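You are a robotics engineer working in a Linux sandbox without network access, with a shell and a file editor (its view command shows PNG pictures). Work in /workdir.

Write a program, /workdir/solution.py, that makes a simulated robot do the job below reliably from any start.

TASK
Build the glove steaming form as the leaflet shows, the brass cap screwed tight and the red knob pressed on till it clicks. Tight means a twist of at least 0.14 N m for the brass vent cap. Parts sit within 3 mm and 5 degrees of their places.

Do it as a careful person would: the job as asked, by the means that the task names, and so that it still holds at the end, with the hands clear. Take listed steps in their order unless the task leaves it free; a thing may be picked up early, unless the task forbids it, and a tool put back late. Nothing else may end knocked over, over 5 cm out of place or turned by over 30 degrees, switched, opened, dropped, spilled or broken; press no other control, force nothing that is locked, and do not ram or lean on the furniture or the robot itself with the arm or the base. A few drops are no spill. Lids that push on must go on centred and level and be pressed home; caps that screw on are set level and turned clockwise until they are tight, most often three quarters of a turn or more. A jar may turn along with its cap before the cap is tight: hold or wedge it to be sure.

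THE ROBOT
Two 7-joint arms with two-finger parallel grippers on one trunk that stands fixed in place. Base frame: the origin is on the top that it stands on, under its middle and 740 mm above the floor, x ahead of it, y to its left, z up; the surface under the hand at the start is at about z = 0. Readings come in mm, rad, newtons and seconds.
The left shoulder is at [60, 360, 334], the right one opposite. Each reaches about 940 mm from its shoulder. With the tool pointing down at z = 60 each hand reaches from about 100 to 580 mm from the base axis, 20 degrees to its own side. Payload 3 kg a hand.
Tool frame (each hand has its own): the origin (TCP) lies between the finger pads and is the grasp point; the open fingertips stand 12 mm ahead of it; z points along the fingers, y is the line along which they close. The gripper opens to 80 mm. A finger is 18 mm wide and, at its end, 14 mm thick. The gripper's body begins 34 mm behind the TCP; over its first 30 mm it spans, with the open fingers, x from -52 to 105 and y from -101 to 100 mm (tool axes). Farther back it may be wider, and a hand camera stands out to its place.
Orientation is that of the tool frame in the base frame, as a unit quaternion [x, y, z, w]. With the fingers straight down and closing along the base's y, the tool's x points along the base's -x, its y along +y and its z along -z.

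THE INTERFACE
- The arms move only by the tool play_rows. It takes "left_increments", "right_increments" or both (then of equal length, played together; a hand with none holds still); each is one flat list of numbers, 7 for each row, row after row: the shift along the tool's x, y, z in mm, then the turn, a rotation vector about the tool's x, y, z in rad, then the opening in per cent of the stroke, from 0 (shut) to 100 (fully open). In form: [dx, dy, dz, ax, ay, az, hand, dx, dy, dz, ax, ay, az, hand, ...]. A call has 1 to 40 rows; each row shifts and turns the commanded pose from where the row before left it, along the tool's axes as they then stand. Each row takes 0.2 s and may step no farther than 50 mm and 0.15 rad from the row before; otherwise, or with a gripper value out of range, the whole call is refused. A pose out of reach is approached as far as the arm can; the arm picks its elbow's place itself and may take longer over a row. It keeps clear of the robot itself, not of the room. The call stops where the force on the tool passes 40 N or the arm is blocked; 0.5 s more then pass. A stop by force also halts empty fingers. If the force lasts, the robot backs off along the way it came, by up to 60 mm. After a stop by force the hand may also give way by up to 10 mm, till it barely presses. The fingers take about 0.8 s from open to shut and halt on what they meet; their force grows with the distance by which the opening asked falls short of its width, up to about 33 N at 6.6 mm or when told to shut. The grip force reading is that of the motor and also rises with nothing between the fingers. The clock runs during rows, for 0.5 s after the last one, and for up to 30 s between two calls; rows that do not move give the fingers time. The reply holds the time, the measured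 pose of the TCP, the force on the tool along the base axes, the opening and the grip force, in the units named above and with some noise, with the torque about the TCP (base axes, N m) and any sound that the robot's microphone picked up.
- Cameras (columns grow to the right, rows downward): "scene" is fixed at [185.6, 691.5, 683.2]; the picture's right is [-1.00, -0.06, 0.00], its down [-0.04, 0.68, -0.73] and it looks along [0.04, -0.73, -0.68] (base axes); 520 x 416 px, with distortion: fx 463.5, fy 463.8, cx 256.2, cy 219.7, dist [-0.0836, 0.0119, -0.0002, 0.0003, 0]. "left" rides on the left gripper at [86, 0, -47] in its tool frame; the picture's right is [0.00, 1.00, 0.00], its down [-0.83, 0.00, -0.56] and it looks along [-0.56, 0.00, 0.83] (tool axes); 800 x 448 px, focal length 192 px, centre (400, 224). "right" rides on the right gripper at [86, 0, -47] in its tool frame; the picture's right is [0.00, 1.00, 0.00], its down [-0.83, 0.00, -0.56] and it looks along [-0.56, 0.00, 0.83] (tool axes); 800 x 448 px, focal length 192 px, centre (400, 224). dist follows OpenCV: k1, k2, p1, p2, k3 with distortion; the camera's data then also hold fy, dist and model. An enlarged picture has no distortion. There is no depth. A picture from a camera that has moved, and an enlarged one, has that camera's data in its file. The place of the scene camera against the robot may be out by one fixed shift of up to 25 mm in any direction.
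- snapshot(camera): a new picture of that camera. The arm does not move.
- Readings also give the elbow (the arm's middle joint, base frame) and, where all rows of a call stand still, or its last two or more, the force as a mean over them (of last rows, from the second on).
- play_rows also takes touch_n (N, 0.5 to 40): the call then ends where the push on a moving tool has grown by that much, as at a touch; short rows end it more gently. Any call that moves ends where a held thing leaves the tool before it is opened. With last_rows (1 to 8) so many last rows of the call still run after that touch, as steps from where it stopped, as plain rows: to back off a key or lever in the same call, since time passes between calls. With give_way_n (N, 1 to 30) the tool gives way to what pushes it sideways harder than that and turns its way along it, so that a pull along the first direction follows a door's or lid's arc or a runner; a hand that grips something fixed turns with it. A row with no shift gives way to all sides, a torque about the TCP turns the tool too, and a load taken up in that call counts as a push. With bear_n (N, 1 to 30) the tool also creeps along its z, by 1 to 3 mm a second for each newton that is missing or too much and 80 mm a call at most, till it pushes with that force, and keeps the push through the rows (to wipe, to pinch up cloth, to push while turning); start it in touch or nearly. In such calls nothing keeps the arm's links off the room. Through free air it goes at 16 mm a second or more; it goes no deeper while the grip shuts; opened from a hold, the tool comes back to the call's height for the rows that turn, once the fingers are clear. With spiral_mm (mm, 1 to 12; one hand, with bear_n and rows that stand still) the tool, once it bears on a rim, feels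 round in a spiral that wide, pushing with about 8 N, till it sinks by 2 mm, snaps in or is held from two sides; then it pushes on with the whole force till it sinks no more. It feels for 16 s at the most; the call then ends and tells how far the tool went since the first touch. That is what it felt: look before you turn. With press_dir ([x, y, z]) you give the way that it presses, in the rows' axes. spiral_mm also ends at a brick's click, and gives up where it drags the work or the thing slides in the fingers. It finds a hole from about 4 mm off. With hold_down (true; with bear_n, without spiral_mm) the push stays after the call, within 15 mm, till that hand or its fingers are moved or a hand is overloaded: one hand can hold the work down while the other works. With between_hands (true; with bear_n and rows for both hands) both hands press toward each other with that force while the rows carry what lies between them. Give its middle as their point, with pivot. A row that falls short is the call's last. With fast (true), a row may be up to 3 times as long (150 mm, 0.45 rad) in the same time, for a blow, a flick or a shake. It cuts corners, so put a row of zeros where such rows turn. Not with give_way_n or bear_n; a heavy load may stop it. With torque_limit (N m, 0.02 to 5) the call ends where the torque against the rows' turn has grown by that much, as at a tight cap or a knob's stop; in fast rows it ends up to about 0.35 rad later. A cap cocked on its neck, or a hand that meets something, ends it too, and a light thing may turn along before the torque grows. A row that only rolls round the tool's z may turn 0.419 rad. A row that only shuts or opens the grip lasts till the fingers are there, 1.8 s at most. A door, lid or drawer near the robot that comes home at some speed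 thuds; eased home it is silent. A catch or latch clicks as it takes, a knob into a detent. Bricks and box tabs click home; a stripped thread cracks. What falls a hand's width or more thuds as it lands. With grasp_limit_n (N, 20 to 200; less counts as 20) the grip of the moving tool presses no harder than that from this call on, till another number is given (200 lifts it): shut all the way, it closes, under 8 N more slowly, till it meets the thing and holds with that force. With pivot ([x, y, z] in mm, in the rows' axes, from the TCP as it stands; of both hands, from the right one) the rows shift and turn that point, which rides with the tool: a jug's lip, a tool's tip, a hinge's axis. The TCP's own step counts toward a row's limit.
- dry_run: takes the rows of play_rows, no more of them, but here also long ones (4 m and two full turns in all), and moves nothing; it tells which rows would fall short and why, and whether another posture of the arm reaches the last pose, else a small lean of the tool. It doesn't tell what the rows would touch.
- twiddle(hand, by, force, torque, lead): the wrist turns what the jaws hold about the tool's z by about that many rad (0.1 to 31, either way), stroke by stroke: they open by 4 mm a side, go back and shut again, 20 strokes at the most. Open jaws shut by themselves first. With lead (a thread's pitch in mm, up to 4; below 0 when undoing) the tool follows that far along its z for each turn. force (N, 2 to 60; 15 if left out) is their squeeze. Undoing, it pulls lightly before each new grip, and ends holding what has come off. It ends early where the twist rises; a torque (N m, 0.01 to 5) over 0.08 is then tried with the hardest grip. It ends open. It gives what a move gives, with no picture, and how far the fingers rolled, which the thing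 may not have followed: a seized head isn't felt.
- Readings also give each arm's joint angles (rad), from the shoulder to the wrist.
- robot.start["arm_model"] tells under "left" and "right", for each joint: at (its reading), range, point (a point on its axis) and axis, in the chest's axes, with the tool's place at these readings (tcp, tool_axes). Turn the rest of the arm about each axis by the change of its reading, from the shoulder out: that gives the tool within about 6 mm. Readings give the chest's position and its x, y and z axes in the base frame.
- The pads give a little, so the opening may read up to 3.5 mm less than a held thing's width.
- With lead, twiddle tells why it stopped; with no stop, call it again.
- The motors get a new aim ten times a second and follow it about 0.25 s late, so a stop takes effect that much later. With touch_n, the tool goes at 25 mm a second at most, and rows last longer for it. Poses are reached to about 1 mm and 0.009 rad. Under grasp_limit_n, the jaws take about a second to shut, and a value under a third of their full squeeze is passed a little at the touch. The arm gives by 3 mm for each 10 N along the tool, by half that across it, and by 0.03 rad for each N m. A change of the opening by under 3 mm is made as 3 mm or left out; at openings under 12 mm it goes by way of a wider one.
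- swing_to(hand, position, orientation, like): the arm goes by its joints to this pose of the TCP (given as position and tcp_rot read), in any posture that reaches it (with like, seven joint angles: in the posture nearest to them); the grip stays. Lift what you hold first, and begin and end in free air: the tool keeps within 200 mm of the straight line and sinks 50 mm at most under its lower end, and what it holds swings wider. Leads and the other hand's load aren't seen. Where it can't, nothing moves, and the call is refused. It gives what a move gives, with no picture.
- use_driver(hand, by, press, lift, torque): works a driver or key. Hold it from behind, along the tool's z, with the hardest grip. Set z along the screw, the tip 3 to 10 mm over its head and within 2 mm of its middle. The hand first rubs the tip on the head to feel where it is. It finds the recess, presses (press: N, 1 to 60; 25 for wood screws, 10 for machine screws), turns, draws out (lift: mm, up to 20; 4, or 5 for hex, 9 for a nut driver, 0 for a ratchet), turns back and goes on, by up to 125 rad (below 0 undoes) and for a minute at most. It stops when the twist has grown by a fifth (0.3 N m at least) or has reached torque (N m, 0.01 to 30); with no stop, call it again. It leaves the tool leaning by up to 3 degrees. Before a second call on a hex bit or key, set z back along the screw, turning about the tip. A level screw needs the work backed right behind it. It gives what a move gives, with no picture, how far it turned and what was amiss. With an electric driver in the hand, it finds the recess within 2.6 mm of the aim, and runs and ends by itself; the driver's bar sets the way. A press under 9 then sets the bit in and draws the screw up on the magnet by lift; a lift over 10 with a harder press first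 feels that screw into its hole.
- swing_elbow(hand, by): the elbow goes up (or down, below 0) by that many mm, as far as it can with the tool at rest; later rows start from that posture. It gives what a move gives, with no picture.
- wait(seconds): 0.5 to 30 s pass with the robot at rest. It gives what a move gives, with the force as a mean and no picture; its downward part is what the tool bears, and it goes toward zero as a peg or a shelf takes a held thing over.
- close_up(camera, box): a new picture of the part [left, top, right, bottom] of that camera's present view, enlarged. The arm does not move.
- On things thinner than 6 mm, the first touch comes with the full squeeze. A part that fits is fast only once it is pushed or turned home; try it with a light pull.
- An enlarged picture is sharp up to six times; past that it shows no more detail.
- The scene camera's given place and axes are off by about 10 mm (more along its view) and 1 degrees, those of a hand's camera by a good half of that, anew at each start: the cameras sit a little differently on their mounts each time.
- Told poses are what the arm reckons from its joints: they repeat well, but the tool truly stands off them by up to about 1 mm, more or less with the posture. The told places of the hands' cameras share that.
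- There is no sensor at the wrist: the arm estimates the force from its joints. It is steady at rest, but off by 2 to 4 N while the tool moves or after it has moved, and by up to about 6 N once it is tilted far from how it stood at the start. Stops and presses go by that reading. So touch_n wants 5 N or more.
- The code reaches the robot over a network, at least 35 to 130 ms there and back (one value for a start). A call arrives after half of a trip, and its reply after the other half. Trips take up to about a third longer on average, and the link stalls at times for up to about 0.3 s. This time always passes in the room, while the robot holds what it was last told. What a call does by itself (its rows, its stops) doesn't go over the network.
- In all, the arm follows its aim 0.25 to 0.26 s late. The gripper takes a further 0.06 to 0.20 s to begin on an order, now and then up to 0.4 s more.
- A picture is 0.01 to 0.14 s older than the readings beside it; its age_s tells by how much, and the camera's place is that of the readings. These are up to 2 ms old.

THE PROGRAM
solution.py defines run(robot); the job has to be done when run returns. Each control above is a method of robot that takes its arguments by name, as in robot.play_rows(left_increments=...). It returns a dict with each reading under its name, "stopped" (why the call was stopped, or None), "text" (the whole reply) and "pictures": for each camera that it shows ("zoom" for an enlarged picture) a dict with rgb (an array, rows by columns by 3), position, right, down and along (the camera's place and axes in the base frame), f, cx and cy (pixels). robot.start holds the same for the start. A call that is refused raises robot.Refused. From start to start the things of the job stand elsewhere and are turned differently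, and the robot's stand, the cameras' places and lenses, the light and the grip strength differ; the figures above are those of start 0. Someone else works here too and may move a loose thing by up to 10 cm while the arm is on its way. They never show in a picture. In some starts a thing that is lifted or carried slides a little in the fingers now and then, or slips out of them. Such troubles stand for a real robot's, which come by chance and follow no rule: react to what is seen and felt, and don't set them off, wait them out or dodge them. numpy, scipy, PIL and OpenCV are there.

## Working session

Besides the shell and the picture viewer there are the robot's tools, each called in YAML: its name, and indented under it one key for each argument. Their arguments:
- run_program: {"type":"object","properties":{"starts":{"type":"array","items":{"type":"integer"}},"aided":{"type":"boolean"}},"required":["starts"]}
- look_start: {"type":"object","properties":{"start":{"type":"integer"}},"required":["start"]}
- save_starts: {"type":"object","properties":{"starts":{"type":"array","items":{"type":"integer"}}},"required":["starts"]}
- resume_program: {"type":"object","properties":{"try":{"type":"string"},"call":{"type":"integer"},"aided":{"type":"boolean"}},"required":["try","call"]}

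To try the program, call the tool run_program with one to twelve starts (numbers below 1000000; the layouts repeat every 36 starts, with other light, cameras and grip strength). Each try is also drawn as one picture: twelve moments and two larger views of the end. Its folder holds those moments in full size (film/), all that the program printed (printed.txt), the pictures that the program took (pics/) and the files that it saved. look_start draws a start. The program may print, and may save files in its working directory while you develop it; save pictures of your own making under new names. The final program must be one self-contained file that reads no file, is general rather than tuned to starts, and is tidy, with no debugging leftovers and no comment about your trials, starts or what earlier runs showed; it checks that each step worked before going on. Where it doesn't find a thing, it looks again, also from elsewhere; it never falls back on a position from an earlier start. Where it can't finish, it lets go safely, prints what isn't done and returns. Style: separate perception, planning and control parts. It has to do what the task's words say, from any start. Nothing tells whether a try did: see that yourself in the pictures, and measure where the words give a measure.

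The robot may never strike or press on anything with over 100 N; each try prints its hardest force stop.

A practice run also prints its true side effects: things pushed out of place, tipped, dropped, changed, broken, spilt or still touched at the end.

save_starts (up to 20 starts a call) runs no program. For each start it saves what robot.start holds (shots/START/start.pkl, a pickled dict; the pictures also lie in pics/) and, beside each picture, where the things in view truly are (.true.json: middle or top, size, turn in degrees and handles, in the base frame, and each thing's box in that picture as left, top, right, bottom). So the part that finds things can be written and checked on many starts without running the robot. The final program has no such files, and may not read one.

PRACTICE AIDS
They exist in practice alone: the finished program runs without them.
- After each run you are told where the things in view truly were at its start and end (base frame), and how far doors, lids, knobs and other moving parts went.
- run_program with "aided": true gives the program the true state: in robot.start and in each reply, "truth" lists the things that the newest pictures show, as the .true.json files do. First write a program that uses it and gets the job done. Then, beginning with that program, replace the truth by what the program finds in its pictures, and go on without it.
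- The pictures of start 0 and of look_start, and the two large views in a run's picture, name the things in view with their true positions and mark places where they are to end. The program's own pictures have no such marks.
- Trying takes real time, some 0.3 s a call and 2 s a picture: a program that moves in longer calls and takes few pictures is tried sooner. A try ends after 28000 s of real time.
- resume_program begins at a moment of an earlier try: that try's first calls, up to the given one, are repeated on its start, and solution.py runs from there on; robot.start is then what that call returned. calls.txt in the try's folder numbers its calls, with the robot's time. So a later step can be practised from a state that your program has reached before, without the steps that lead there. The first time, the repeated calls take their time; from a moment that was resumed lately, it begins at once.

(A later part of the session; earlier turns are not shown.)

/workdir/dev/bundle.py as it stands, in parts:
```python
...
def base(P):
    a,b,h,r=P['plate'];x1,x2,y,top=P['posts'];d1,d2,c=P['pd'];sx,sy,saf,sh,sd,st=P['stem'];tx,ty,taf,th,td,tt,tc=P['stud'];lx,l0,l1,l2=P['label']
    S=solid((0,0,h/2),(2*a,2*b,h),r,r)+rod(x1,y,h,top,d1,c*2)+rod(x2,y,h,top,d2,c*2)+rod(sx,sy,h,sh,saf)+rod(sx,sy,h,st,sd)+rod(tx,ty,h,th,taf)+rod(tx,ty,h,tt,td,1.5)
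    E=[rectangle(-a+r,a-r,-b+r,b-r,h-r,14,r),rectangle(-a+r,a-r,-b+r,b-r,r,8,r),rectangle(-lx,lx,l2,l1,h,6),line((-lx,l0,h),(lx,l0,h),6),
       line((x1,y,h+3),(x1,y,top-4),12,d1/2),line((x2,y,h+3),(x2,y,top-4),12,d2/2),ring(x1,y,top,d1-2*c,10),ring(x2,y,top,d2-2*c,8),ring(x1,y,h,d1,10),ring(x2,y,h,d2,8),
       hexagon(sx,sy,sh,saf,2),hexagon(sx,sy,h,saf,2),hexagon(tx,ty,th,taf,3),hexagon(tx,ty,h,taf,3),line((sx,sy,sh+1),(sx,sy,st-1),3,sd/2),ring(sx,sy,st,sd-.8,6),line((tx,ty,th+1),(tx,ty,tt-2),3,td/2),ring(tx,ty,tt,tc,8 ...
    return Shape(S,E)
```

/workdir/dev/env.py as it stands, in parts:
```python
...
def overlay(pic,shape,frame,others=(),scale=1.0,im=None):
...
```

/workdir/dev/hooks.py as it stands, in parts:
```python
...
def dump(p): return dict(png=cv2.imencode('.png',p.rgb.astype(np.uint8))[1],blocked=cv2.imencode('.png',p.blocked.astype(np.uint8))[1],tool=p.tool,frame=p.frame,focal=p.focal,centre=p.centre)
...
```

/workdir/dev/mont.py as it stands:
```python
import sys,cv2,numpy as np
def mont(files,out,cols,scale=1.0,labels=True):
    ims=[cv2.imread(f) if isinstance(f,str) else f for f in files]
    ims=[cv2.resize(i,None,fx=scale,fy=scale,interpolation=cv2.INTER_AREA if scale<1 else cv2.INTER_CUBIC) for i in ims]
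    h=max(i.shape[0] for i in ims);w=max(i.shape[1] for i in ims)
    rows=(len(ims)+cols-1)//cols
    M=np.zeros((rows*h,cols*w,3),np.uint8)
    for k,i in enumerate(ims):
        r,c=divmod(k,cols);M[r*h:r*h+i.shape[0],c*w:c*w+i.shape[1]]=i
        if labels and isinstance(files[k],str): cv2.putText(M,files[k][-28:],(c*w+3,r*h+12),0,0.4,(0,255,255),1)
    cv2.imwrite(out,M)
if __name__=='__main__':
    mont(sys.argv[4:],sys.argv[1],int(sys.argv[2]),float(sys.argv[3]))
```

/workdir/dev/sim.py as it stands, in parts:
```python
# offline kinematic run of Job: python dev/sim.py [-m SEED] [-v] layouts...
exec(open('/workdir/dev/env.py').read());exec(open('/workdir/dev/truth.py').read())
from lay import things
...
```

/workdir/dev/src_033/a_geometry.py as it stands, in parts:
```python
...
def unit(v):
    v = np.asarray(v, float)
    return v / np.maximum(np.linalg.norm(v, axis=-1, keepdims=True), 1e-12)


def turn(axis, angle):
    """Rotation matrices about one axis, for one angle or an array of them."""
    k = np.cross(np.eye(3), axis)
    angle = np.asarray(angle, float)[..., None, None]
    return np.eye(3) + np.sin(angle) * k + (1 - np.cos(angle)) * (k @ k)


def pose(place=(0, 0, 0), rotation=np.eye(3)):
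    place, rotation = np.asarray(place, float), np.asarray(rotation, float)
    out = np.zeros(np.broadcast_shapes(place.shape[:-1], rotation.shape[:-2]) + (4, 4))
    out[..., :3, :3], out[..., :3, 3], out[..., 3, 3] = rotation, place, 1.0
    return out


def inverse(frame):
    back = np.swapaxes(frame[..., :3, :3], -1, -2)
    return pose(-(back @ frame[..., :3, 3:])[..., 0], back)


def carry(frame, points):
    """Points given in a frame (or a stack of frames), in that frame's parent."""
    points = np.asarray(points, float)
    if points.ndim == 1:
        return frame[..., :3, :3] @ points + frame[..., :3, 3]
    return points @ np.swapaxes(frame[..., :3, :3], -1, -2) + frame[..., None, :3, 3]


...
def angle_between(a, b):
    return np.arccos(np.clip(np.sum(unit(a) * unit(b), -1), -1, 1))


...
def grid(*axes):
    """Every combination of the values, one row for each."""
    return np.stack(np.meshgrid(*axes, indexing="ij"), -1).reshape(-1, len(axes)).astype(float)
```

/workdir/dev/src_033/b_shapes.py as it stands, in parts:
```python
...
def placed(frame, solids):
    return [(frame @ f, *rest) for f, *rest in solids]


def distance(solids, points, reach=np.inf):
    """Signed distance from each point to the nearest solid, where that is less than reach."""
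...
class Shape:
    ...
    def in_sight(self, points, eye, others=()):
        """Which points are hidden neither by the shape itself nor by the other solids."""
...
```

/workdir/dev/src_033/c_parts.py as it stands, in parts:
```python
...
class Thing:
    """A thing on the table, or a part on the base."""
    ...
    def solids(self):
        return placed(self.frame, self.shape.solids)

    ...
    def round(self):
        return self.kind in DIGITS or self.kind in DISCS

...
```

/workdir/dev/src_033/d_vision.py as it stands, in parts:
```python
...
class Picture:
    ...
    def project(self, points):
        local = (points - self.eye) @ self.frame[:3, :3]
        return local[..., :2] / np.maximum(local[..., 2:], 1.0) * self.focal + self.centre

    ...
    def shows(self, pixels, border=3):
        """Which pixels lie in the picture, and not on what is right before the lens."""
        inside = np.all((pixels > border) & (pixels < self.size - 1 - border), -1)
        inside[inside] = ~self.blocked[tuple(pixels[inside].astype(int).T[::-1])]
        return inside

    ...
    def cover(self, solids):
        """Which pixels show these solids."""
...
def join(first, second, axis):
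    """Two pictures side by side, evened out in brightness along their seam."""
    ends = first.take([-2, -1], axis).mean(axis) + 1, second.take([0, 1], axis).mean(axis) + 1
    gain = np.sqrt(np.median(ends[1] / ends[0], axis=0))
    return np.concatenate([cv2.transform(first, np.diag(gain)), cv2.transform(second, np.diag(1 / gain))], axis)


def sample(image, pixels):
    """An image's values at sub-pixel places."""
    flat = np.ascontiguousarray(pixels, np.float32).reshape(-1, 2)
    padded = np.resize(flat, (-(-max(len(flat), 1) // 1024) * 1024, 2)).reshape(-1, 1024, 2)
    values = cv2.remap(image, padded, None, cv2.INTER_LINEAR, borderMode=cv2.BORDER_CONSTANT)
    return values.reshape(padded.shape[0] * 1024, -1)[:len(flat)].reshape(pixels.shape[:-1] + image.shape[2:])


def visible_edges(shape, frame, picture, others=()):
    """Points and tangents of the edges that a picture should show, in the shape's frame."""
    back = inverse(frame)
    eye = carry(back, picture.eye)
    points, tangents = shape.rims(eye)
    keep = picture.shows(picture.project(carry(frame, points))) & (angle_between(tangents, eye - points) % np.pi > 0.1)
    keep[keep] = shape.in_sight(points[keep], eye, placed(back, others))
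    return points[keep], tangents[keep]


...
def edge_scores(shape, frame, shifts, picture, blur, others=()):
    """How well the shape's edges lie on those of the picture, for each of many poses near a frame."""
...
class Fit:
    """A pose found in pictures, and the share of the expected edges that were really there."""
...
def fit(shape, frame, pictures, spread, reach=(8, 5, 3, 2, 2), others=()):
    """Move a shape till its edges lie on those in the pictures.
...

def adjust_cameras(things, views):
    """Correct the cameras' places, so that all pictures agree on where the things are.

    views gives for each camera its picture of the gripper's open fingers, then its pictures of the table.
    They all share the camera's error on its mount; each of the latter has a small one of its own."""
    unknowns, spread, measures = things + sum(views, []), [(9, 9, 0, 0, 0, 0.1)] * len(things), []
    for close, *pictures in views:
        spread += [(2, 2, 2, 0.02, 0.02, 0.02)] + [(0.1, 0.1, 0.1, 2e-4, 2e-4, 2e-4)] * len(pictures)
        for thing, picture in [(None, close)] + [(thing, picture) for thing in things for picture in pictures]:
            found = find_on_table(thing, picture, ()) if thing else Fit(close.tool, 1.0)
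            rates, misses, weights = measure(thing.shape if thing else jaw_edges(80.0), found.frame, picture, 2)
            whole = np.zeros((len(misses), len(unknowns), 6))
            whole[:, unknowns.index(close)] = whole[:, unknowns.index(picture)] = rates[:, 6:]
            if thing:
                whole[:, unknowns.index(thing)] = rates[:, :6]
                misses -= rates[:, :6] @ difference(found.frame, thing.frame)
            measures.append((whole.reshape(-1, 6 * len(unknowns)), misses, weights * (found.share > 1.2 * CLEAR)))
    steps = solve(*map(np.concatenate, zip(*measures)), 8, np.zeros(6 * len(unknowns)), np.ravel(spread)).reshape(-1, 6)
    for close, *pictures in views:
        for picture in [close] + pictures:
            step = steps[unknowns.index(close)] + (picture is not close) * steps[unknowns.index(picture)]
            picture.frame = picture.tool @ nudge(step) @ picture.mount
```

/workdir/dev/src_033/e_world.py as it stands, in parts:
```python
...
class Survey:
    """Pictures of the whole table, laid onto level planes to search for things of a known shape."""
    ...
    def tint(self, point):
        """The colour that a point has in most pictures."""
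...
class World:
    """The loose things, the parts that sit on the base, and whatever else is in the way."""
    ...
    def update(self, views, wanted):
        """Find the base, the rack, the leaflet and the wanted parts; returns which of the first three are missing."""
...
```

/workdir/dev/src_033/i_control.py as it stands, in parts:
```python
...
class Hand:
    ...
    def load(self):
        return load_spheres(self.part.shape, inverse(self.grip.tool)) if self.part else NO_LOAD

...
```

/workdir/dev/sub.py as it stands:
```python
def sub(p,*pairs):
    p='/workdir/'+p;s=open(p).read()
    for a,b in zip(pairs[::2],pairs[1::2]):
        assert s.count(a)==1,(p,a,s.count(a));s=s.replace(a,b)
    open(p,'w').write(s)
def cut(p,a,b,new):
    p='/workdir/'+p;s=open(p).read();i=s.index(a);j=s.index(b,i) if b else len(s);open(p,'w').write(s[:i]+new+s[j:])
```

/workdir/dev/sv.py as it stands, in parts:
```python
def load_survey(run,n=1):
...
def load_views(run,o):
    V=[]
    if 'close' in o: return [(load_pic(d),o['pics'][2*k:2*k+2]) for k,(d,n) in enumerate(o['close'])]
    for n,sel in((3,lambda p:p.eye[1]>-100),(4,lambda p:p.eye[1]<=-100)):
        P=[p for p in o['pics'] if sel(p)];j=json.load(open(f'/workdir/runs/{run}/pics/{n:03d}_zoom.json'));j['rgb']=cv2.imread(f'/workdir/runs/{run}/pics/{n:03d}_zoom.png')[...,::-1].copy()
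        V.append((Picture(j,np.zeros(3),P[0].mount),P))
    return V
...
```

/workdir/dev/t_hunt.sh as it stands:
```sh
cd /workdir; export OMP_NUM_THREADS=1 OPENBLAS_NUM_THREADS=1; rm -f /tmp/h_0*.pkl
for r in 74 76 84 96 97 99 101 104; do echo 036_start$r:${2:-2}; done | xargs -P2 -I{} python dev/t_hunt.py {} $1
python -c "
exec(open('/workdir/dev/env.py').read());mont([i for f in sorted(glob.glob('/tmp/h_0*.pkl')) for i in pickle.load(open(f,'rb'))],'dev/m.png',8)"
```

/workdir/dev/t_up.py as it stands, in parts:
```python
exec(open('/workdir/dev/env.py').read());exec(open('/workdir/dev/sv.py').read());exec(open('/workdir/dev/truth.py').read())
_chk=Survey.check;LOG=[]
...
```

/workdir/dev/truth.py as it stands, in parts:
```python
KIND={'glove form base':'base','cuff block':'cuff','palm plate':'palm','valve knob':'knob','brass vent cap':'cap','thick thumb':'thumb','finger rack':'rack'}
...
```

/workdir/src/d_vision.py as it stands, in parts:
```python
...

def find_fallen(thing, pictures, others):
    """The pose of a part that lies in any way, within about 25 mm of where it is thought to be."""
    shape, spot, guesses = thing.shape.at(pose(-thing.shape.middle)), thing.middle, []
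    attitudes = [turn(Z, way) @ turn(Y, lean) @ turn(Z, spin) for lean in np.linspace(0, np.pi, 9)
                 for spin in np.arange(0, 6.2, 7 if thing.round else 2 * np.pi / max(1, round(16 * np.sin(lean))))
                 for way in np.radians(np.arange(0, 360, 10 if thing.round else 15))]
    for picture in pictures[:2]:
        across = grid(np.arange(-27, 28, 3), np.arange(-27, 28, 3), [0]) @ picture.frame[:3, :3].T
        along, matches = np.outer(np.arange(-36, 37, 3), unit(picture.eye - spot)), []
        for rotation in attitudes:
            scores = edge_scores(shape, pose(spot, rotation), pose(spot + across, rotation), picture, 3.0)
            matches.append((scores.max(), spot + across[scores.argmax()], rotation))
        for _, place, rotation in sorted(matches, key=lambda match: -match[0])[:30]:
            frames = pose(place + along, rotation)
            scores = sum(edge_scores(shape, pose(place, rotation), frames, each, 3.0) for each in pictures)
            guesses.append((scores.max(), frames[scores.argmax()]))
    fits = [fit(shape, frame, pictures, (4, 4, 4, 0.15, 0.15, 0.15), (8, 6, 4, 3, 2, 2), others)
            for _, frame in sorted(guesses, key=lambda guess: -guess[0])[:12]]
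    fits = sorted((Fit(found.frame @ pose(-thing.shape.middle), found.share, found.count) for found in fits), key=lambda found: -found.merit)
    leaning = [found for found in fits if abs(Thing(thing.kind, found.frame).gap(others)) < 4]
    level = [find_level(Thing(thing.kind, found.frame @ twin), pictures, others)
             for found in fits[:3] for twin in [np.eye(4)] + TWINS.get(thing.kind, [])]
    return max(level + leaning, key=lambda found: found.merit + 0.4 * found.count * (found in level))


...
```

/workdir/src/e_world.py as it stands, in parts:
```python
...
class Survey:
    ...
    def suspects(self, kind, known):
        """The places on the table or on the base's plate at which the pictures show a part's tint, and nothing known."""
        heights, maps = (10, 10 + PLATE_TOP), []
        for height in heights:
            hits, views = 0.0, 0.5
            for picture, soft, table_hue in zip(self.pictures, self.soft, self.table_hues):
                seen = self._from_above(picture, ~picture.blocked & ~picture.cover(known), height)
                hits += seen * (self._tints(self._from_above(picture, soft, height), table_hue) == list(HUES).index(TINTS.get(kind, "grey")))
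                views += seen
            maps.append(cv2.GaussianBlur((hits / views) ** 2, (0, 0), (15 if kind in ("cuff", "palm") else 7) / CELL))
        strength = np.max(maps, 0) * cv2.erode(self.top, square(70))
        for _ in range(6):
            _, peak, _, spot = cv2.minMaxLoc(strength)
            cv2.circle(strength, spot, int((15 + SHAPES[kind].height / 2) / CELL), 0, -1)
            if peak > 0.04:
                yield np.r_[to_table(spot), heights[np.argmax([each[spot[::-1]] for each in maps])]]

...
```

```bash
cd /workdir; cat dev/sub.py dev/sv.py; cat > /tmp/e1.py <<'EOF'
import sys;sys.path.insert(0,'/workdir/dev')
from sub import *
cut('src/d_vision.py','def find_fallen(','def adjust_cameras(','''def fit_best(thing, guesses, pictures, spread, others):
    """Fit a part from the best of some guesses (score, pose of its middle); only poses in which it is borne count."""
    fits = []
    for _, frame in sorted(guesses, key=lambda guess: -guess[0])[:12]:
        axes = pose(frame[:3, 3])
        local = inverse(axes) @ frame @ pose(-thing.shape.middle)
        found = fit(thing.shape.at(local), axes, pictures, spread, (7, 5, 3, 2, 2), others)
        fits.append(Fit(found.frame @ local, found.share, found.count))
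    return max([Fit(thing.frame)] + [found for found in fits if abs(Thing(thing.kind, found.frame).gap(others)) < 4],
               key=lambda found: found.merit)


def find_level(thing, pictures, others):
    """The pose of a part that rests in any of its ways on the table or the plate, within about 25 mm of its place."""
    shape, guesses = thing.shape.at(pose(-thing.shape.middle)), []
    spots = thing.middle * (1, 1, 0) + grid(np.arange(-27, 28, 3), np.arange(-27, 28, 3), (0, PLATE_TOP))
    spots = spots[(distance(others, spots - 3 * Z * (spots[:, 2:] > 0) + 3 * Z * (spots[:, 2:] == 0), 5.0) < 0) == (spots[:, 2] > 0)]
    for rest in RESTS[thing.kind].values() if len(spots) else ():
        places = spots + carry(rest, thing.shape.middle)[2] * Z
        for way in np.radians(np.arange(0, 1 if thing.round and abs(rest[2, 2]) > 0.9 else 360, 10)):
            frames = pose(places, turn(Z, way) @ rest[:3, :3])
            scores = sum(edge_scores(shape, frames[len(frames) // 2], frames, picture, 2.5) for picture in pictures)
            guesses.append((scores.max(), frames[scores.argmax()]))
    return fit_best(thing, guesses, pictures, (4, 4, 0, 0, 0, 0.1), others)


def find_leaning(thing, pictures, others):
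    """The pose of a part that leans in any way, within about 25 mm of its place."""
    shape, spot, guesses = thing.shape.at(pose(-thing.shape.middle)), thing.middle, []
    attitudes = [turn(Z, way) @ turn(Y, lean) @ turn(Z, spin) for lean in np.linspace(0, np.pi, 9)
                 for spin in np.arange(0, 6.2, 7 if thing.round else 2 * np.pi / max(1, round(16 * np.sin(lean))))
                 for way in np.radians(np.arange(0, 360, 10 if thing.round else 15))]
    for picture in pictures[:2]:
        across = grid(np.arange(-27, 28, 3), np.arange(-27, 28, 3), [0]) @ picture.frame[:3, :3].T
        along, matches = np.outer(np.arange(-36, 37, 3), unit(picture.eye - spot)), []
        for rotation in attitudes:
            scores = edge_scores(shape, pose(spot, rotation), pose(spot + across, rotation), picture, 2.5)
            matches.append((scores.max(), spot + across[scores.argmax()], rotation))
        for _, place, rotation in sorted(matches, key=lambda match: -match[0])[:30]:
            frames = pose(place + along, rotation)
            scores = sum(edge_scores(shape, pose(place, rotation), frames, each, 2.5) for each in pictures)
            guesses.append((scores.max(), frames[scores.argmax()]))
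    return fit_best(thing, guesses, pictures, (4, 4, 4, 0.15, 0.15, 0.15), others)


''')
EOF
python /tmp/e1.py
cat > dev/t_hunt.py <<'EOF'
# python dev/t_hunt.py RUN[:n] kinds  -> level and leaning fits at the suspect nearest to the truth; other fallen parts masked by truth
exec(open('/workdir/dev/env.py').read());exec(open('/workdir/dev/sv.py').read());exec(open('/workdir/dev/truth.py').read())
run,_,n=sys.argv[1].partition(':');o=load_survey(run,int(n or 2));cache=f'/tmp/hw_{run}_{n}.pkl'
w=World();w.base=Thing('base',o['base']);w.mounted=[Thing(*m) for m in o['mounted']]
if not os.path.exists(cache):
    w.update([[c]+P for c,P in load_views(run,o)],o['wanted']+['x']);pickle.dump(([(t.kind,t.frame) for t in w.loose],w.base.frame),open(cache,'wb'))
L,w.base.frame=pickle.load(open(cache,'rb'));w.loose=[Thing(*x) for x in L]
S=Survey(o['pics']);T={}
for t in o['truth']: T.setdefault(KIND.get(t['name'],t['name']),[]).append(t)
ims=[];out=[]
for kind in sys.argv[2].split(','):
    kind=kind.replace('_',' finger')
    if kind not in T: continue
    t=max(T[kind],key=lambda t:t['tilt']);c=np.array(t['centre'],float);t0=time.time()
    keep=[x for x in w.loose if x.kind not in RESTS or np.linalg.norm(x.middle-c)>25 and any(np.linalg.norm(x.middle-y['centre'])<6 for y in T.get(x.kind,[]))]
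    known=pickle.load(open(f'/workdir/runs/{run}/world1.pkl','rb'))['clutter']+POLE+ARM_FEET+w.base.solids[1:]+[s for x in keep+w.mounted if x.kind!='rack' for s in x.solids];sup=w.base.solids[:1]+[s for x in keep if x.kind=='rack' for s in x.solids]
    rest=[y for k in T if k in RESTS for y in T[k] if np.linalg.norm(y['centre']-c)>5]
    sp=[s for s in S.suspects(kind,known) if all(np.linalg.norm((s-y['centre'])[:2])>min(max(y['size'])/2+8,np.linalg.norm((s-c)[:2])) for y in rest)]
    d=[np.linalg.norm((s-c)[:2]) for s in sp];k=int(np.argmin(d)) if d else -1;spot=sp[k] if d and d[k]<35 else c+(8,8,0)
    P=[p for p in S.pictures if p.shows(p.project(spot[None]))[0]];P.sort(key=lambda p:angle_between(p.eye-spot,Z)+9*~SHAPES[kind].in_sight(spot[None],p.eye,known)[0])
    th=Thing(kind,pose(spot-SHAPES[kind].middle));F=[find_level(th,P,known+sup)];t1=time.time()
    if os.environ.get('LEAN'): F.append(find_leaning(th,P,known+sup))
    X_=[Thing(kind,f.frame) for f in F]
    out.append(f"{kind[:3]} z{c[2]:.0f} t{t['tilt']} s{k}/{len(sp)} d{d[k] if d else 99:.0f}: "+' '.join(f'{f.share:.2f}n{f.count}/e{np.linalg.norm(x.middle-c):.0f}/t{np.degrees(np.arccos(x.frame[2,2]*.99999)):.0f}' for f,x in zip(F,X_))+f' {t1-t0:.0f}s')
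    x=X_[int(np.argmax([f.merit for f in F]))]
    for p in P[:int(os.environ.get('NP',1))]:
        im=overlay(p,x.shape,x.frame,known+sup,2.);u,v=2*np.clip(p.project(c).astype(int),60,p.size-60);im=np.ascontiguousarray(im[v-120:v+120,u-120:u+120]);cv2.putText(im,f'{run[9:]} {kind[:3]}',(2,12),0,.45,(255,255,255));ims.append(im)
print(sys.argv[1][9:],' | '.join(out));pickle.dump(ims,open(f'/tmp/h_{run}.pkl','wb'))
EOF
sed -i "s/'dev\/m.png',8/'dev\/m.png',6/" dev/t_hunt.sh; time NP=3 sh dev/t_hunt.sh cuff
```

```text
def sub(p,*pairs):
    p='/workdir/'+p;s=open(p).read()
    for a,b in zip(pairs[::2],pairs[1::2]):
        assert s.count(a)==1,(p,a,s.count(a));s=s.replace(a,b)
    open(p,'w').write(s)
def cut(p,a,b,new):
    p='/workdir/'+p;s=open(p).read();i=s.index(a);j=s.index(b,i) if b else len(s);open(p,'w').write(s[:i]+new+s[j:])
def load_survey(run,n=1):
    o=pickle.load(open(f'/workdir/runs/{run}/survey{n}.pkl','rb'));P=[]
    for d,s in o['pics']:
        if s is not None:
            a=cv2.imdecode(d['png'],1);d['png']=cv2.imencode('.png',join(join(a[:448,:800],a[:448,800:],1),join(a[448:,:800],a[448:,800:],1),0))[1]
        p=load_pic(d)
        p.blocked=p.cover(s) if s is not None else cv2.imdecode(d['blocked'],0)>0
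        P.append(p)
    o['pics']=P;return o
import json
def load_views(run,o):
    V=[]
    if 'close' in o: return [(load_pic(d),o['pics'][2*k:2*k+2]) for k,(d,n) in enumerate(o['close'])]
    for n,sel in((3,lambda p:p.eye[1]>-100),(4,lambda p:p.eye[1]<=-100)):
        P=[p for p in o['pics'] if sel(p)];j=json.load(open(f'/workdir/runs/{run}/pics/{n:03d}_zoom.json'));j['rgb']=cv2.imread(f'/workdir/runs/{run}/pics/{n:03d}_zoom.png')[...,::-1].copy()
        V.append((Picture(j,np.zeros(3),P[0].mount),P))
    return V
def adjust(run,o):
    S=Survey(o['pics']);U=[S.best(st)[1] for st in STANCES[:7] if st.kind in o['wanted']+['base','rack']];adjust_cameras(U,[[c]+P for c,P in load_views(run,o)])
76:2 cuf z23 t0 s0/2 d9: 0.89n190/e1/t0 2s
74:2 cuf z47 t0 s-1/0 d99: 0.89n257/e1/t0 3s
84:2 cuf z18 t97 s0/2 d4: 0.68n224/e0/t97 3s
96:2 cuf z18 t97 s0/1 d7: 0.63n196/e1/t97 3s
97:2 cuf z33 t95 s-1/0 d99: 0.36n84/e4/t95 2s
99:2 cuf z27 t92 s0/1 d2: 0.42n165/e9/t95 3s
101:2 cuf z18 t97 s0/1 d3: 0.55n179/e1/t97 3s
104:2 cuf z42 t97 s0/1 d7: 0.69n196/e1/t97 2s
real	0m45.843s
user	1m28.735s
sys	0m1.414s
```

View /workdir/dev/m.png

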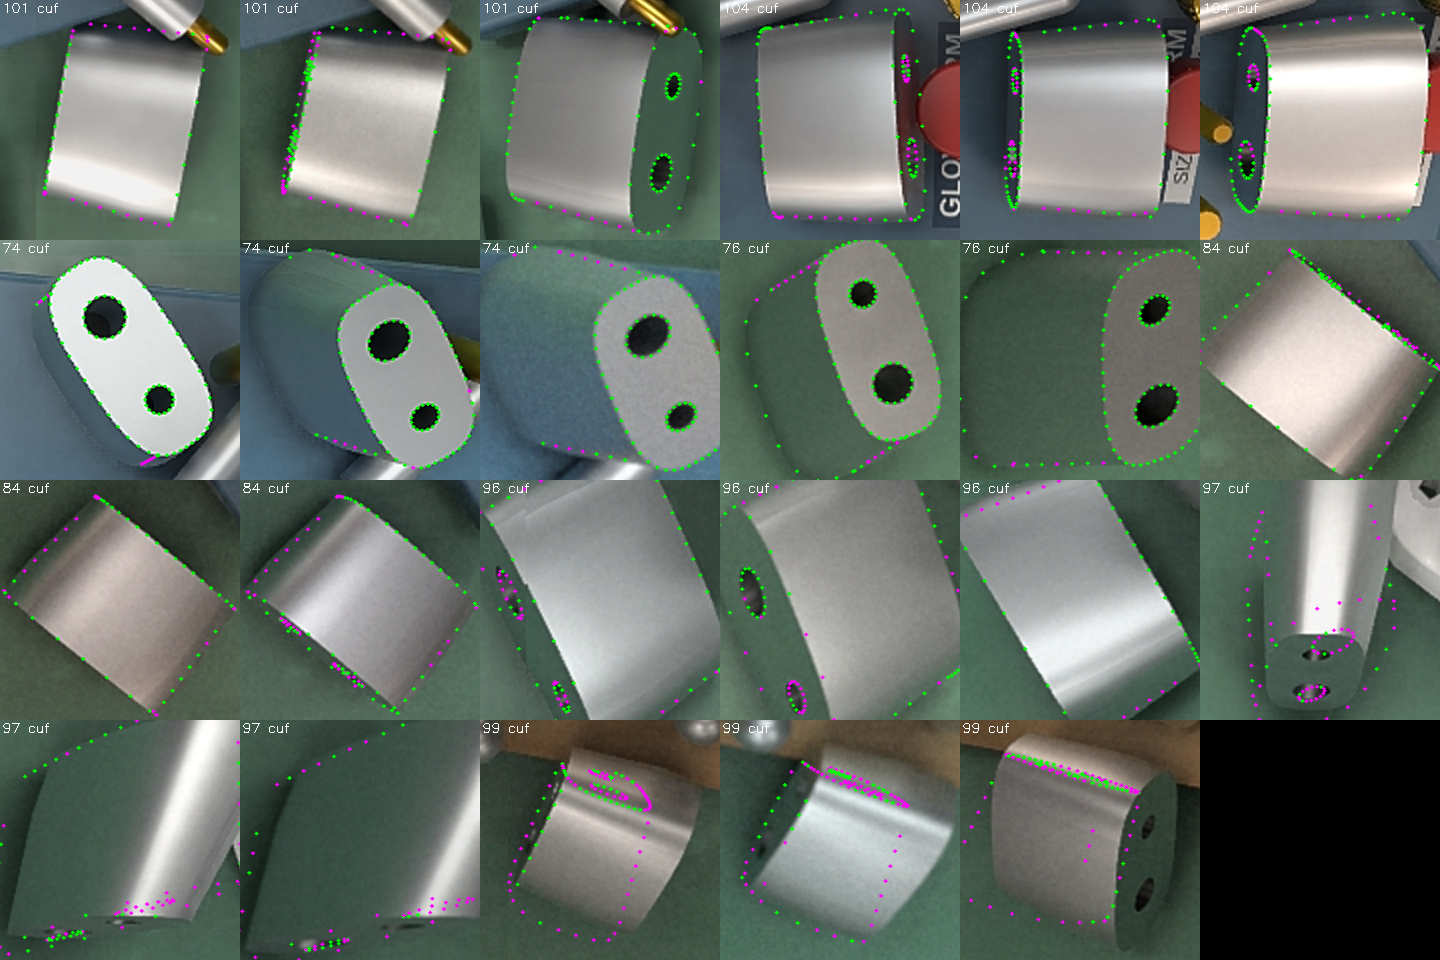

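```bash
cd /workdir; cat > /tmp/e1.py <<'EOF'
import sys;sys.path.insert(0,'/workdir/dev')
from sub import *
sub('src/d_vision.py','''    keep = picture.shows(picture.project(carry(frame, points))) & (angle_between(tangents, eye - points) % np.pi > 0.1)
    keep[keep] = shape.in_sight(points[keep], eye, placed(back, others))
    return points[keep], tangents[keep]
''','''    pixels = picture.project(carry(frame, points))
    keep = np.flatnonzero(picture.shows(pixels) & (angle_between(tangents, eye - points) % np.pi > 0.1))
    keep = keep[shape.in_sight(points[keep], eye, placed(back, others))]
    keep = np.sort(keep[np.unique(pixels[keep] // 3 @ (1, 1e4), return_index=True)[1]])        # one for each few pixels
    return points[keep], tangents[keep]
''')
sub('src/e_world.py','heights, maps = (10, 10 + PLATE_TOP), []','heights, maps = range(10, 95 if kind in ("cuff", "palm") else 40, 12), []')
EOF
python /tmp/e1.py; time LEAN=1 NP=3 sh dev/t_hunt.sh cuff
```

```text
74:2 cuf z47 t0 s-1/0 d99: 0.91n248/e1/t0 0.91n250/e1/t1 4s
76:2 cuf z23 t0 s0/3 d1: 0.90n184/e1/t0 0.89n182/e2/t0 4s
84:2 cuf z18 t97 s0/3 d5: 0.73n186/e1/t97 0.00n0/e6/t0 4s
96:2 cuf z18 t97 s0/1 d7: 0.63n182/e1/t97 0.42n154/e17/t89 5s
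97:2 cuf z33 t95 s-1/0 d99: 0.38n76/e5/t95 0.37n69/e7/t134 4s
99:2 cuf z27 t92 s0/1 d2: 0.38n111/e9/t95 0.68n216/e2/t93 4s
104:2 cuf z42 t97 s0/1 d6: 0.74n175/e1/t97 0.52n96/e12/t109 4s
101:2 cuf z18 t97 s0/1 d3: 0.54n149/e1/t97 0.00n0/e16/t0 5s
real	1m3.905s
user	2m3.979s
sys	0m1.637s
```

View /workdir/dev/m.png

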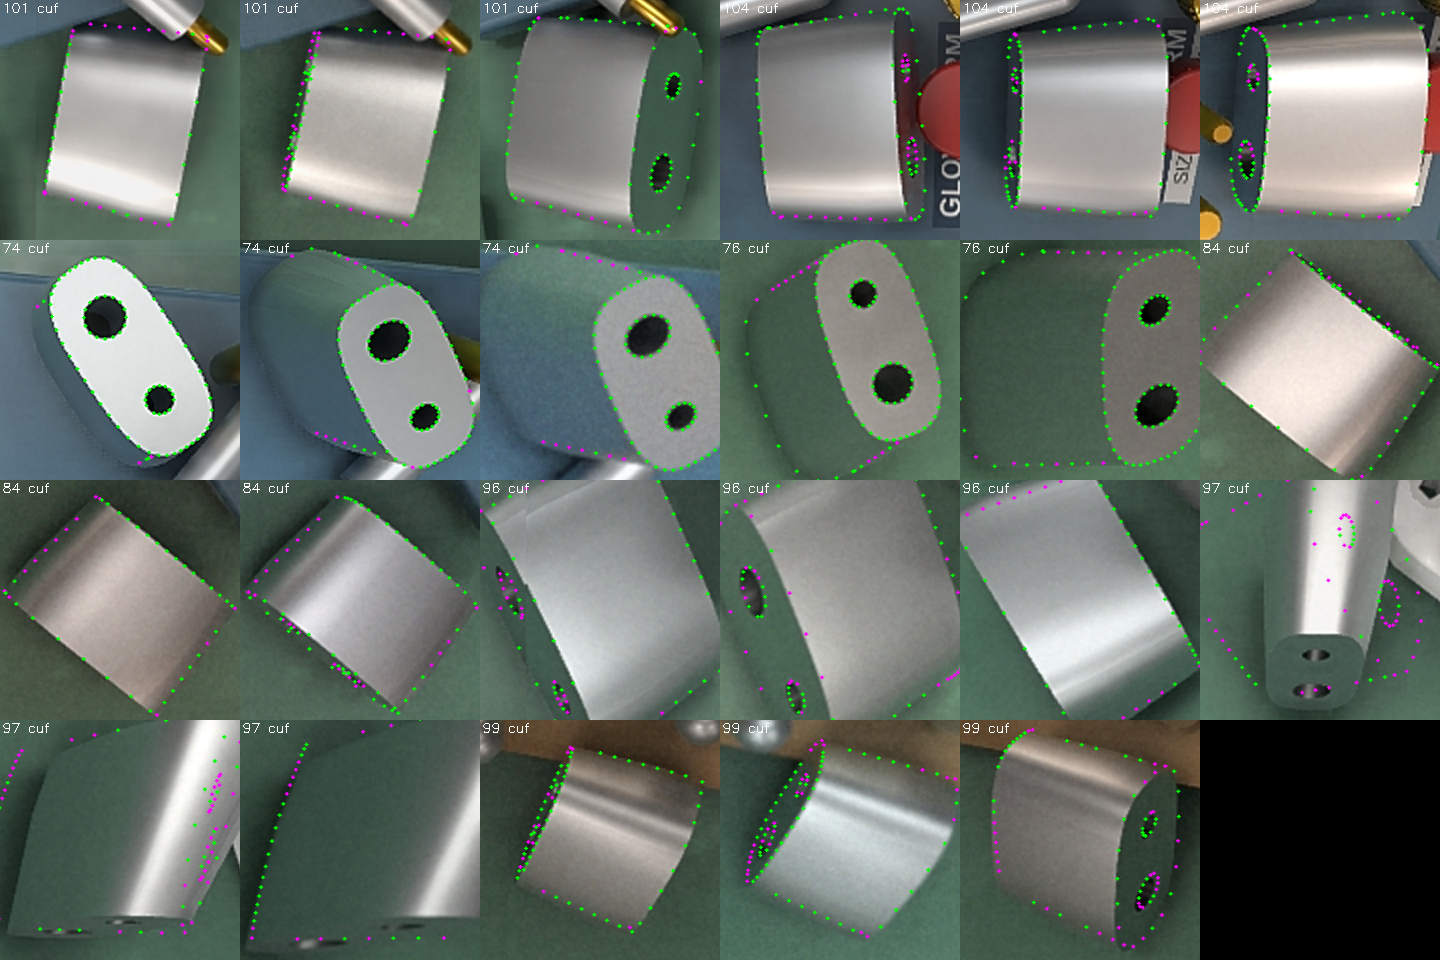

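```bash
cd /workdir; export OMP_NUM_THREADS=1; cat > /tmp/t.py <<'EOF'
exec(open('/workdir/dev/env.py').read());exec(open('/workdir/dev/sv.py').read())
for r in (97,74):
    o=load_survey(f'036_start{r}',2);t=[t for t in o['truth'] if 'cuff' in t['name']][0];print(t['centre'],t['yaw'],t['size'],[ (x['name'][:4],x['centre']) for x in o['truth'] if np.linalg.norm(np.subtract(x['centre'],t['centre']))<90 and 'cuff' not in x['name']][:3])
    c=np.array(t['centre'],float)[None];W=pickle.load(open(f'/workdir/runs/036_start{r}/world1.pkl','rb'))
    print(distance(ARM_FEET,c),distance(W['clutter'],c),[(p.eye.round(),bool(p.cover(ARM_FEET+POLE+W['clutter'])[tuple(np.clip(p.project(c)[0].astype(int),0,p.size-1)[::-1])])) for p in o['pics']])
EOF
python /tmp/t.py; time LEAN=1 NP=3 sh dev/t_hunt.sh palm
```

```text
[98.0, 239.0, 33.0] -65.0 [68.0, 38.0, 45.0] []
[21.67] [512.] [(array([331., 135., 479.]), False), (array([198., -95., 479.]), False), (array([ 222., -174.,  462.]), True), (array([ 368., -425.,  461.]), False)]
[295.0, 188.0, 47.0] 34.0 [68.0, 38.0, 45.0] [('glov', [347.0, 234.0, 49.0]), ('medi', [326.0, 222.0, 33.0])]
[213.22] [315.01] [(array([ 217., -172.,  458.]), False), (array([ 363., -423.,  458.]), False), (array([325., 142., 468.]), False), (array([196., -88., 467.]), False)]
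76:2 pal z43 t40 s0/5 d11: 0.75n300/e1/t40 0.64n277/e25/t39 5s
74:2 pal z12 t90 s0/5 d10: 0.62n251/e1/t90 0.54n212/e1/t93 6s
96:2 pal z12 t90 s0/5 d9: 0.45n159/e2/t90 0.45n160/e2/t89 4s
84:2 pal z67 t40 s0/3 d19: 0.80n347/e1/t40 0.00n0/e29/t0 5s
99:2 pal z29 t83 s0/4 d16: 0.26n50/e42/t90 0.51n178/e5/t87 4s
97:2 pal z40 t90 s0/4 d11: 0.56n144/e4/t90 0.66n168/e2/t91 5s
101:2 pal z28 t90 s0/4 d15: 0.37n86/e21/t90 0.79n270/e2/t90 5s
104:2 pal z25 t92 s0/4 d6: 0.34n132/e14/t90 0.70n309/e1/t92 5s
real	1m19.353s
user	2m34.737s
sys	0m1.801s
```

View /workdir/dev/m.png

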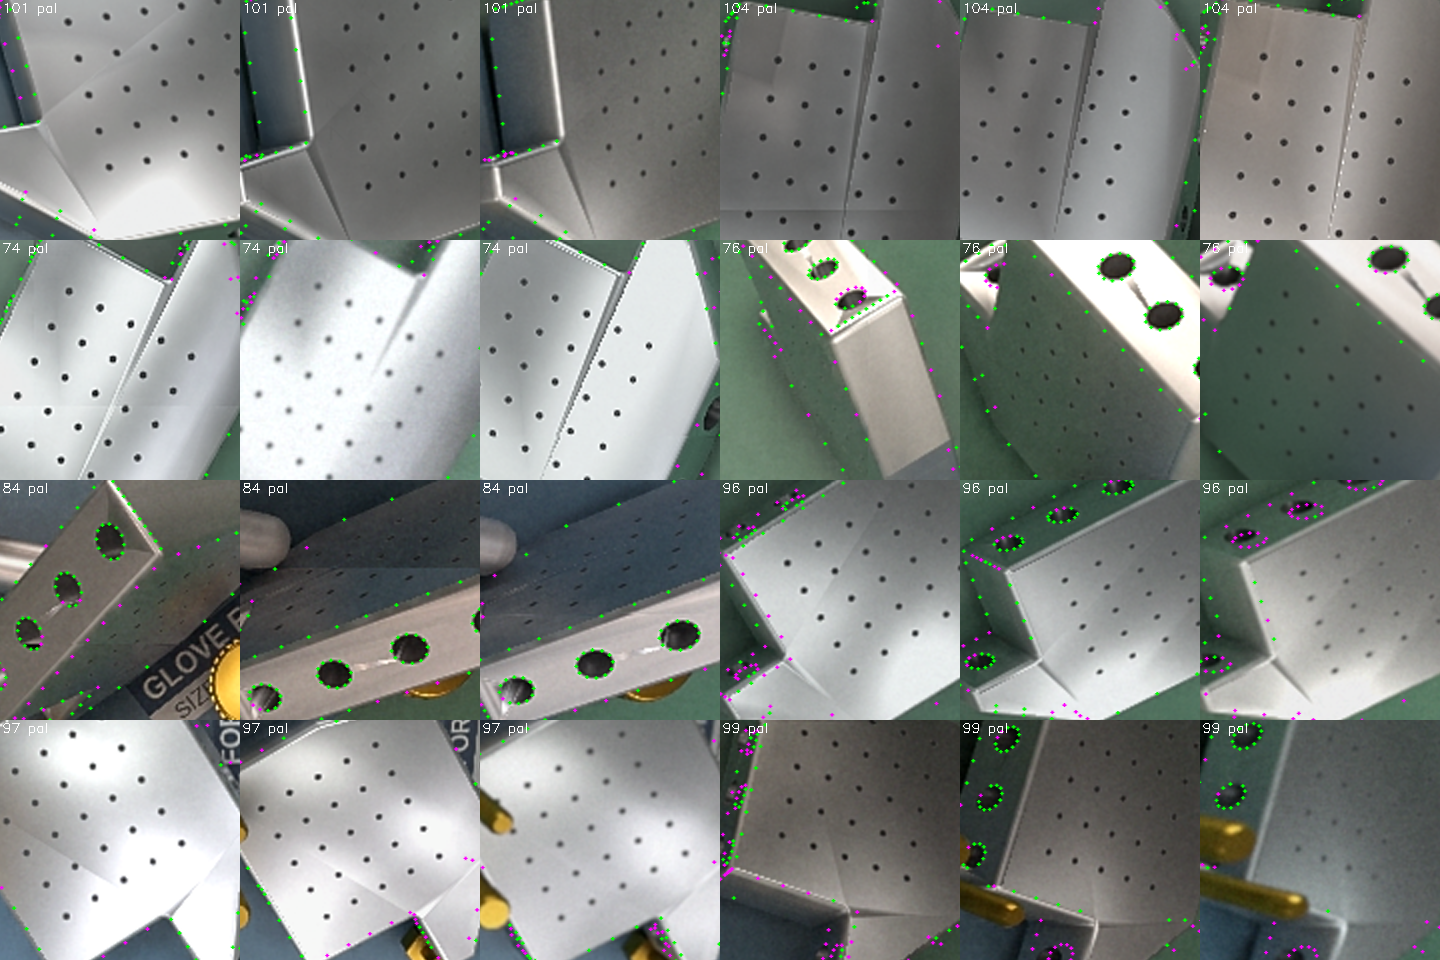

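```bash
cd /workdir; export OMP_NUM_THREADS=1; cat > /tmp/t.py <<'EOF'
exec(open('/workdir/dev/env.py').read());exec(open('/workdir/dev/sv.py').read())
for r,fn in ((74,find_level),(101,find_leaning),(104,find_leaning)):
    o=load_survey(f'036_start{r}',2);t=[t for t in o['truth'] if 'palm' in t['name']][0];c=np.array(t['centre'],float)
    P=sorted(o['pics'],key=lambda p:angle_between(p.eye-c,Z));base=Thing('base',o['base'])
    f=fn(Thing('palm',pose(c-SHAPES['palm'].middle)),P,base.solids);s=np.sign(f.frame[2,1]);R=[]
    for p in P[:3]:
        g=grid(np.arange(-40,40,.2),[12*s],np.arange(0,82,.2));im=sample(p.rgb,p.project(carry(f.frame,g))).reshape(400,410,3).mean(2).astype(np.float32)
        d=cv2.GaussianBlur(im,(0,0),14)-cv2.GaussianBlur(im,(0,0),3);m=(d==cv2.dilate(d,np.ones((31,31))))&(d>.45*np.percentile(d[30:-30,30:-30],99.9))
        pts=np.argwhere(m)*.2+(-40,0);pts=pts[(np.abs(pts[:,0])<30)&(pts[:,1]>8)&(pts[:,1]<76)];R.append(pts)
        a=d[int((pts[5,0]+40)*5),int(pts[5,1]*5)-12:int(pts[5,1]*5)+13]
    pts=np.vstack(R)
    def cl(v):
        v=np.sort(v);return [round(float(x.mean()),1) for x in np.split(v,np.flatnonzero(np.diff(v)>3)+1) if len(x)>7]
    print(r,s,round(f.share,2),len(pts),cl(pts[:,0]),cl(pts[:,1]))
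o=load_survey('036_start74',2);S=Survey(o['pics']);W=pickle.load(open('/workdir/runs/036_start74/world1.pkl','rb'));b=Thing('base',o['base'])
print([s.round() for s in S.suspects('cuff',W['clutter']+POLE+ARM_FEET+b.solids[1:])],S.tint(np.array([295,188,69.])))
EOF
python /tmp/t.py; python - <<'EOF'
import cv2,numpy as np
im=cv2.imread('/workdir/runs/040_start116/a0.png');g=cv2.GaussianBlur(im.mean(2).astype(np.float32),(0,0),1);d=cv2.medianBlur(g.astype(np.uint8),31).astype(float)-g
n,l,st,c=cv2.connectedComponentsWithStats((d>0.28*cv2.medianBlur(g.astype(np.uint8),31)).astype(np.uint8))
print([(c[i].round().tolist(),round(2*(st[i,4]/np.pi)**.5,1)) for i in range(n) if 40<st[i,4]<400 and 200<c[i][0]<420 and 90<c[i][1]<240])
EOF
```

```text
74 1.0 0.56 78 [-23.7, -11.9, 0.3, 12.3, 24.3] [23.5, 34.5, 45.5, 56.6, 67.6]
101 -1.0 0.82 75 [-23.7, -11.7, 0.3, 12.3, 24.3] [22.8, 33.8, 44.8, 55.8, 66.8]
104 1.0 0.69 75 [-24.3, -12.3, -0.3, 11.7, 23.7] [23.1, 34.1, 45.1, 56.1, 67.1]
[array([242., -60.,  22.]), array([530., 196.,  10.]), array([494., 194.,  22.]), array([514., 392.,  22.]), array([498., 350.,  58.]), array([550., 226.,  10.])] grey
[([295.0, 104.0], np.float64(14.7)), ([239.0, 127.0], np.float64(14.2)), ([398.0, 149.0], np.float64(10.9)), ([343.0, 167.0], np.float64(12.0)), ([293.0, 185.0], np.float64(11.6)), ([246.0, 200.0], np.float64(10.4)), ([380.0, 215.0], np.float64(9.0)), ([203.0, 215.0], np.float64(9.2)), ([334.0, 228.0], np.float64(9.1))]
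```

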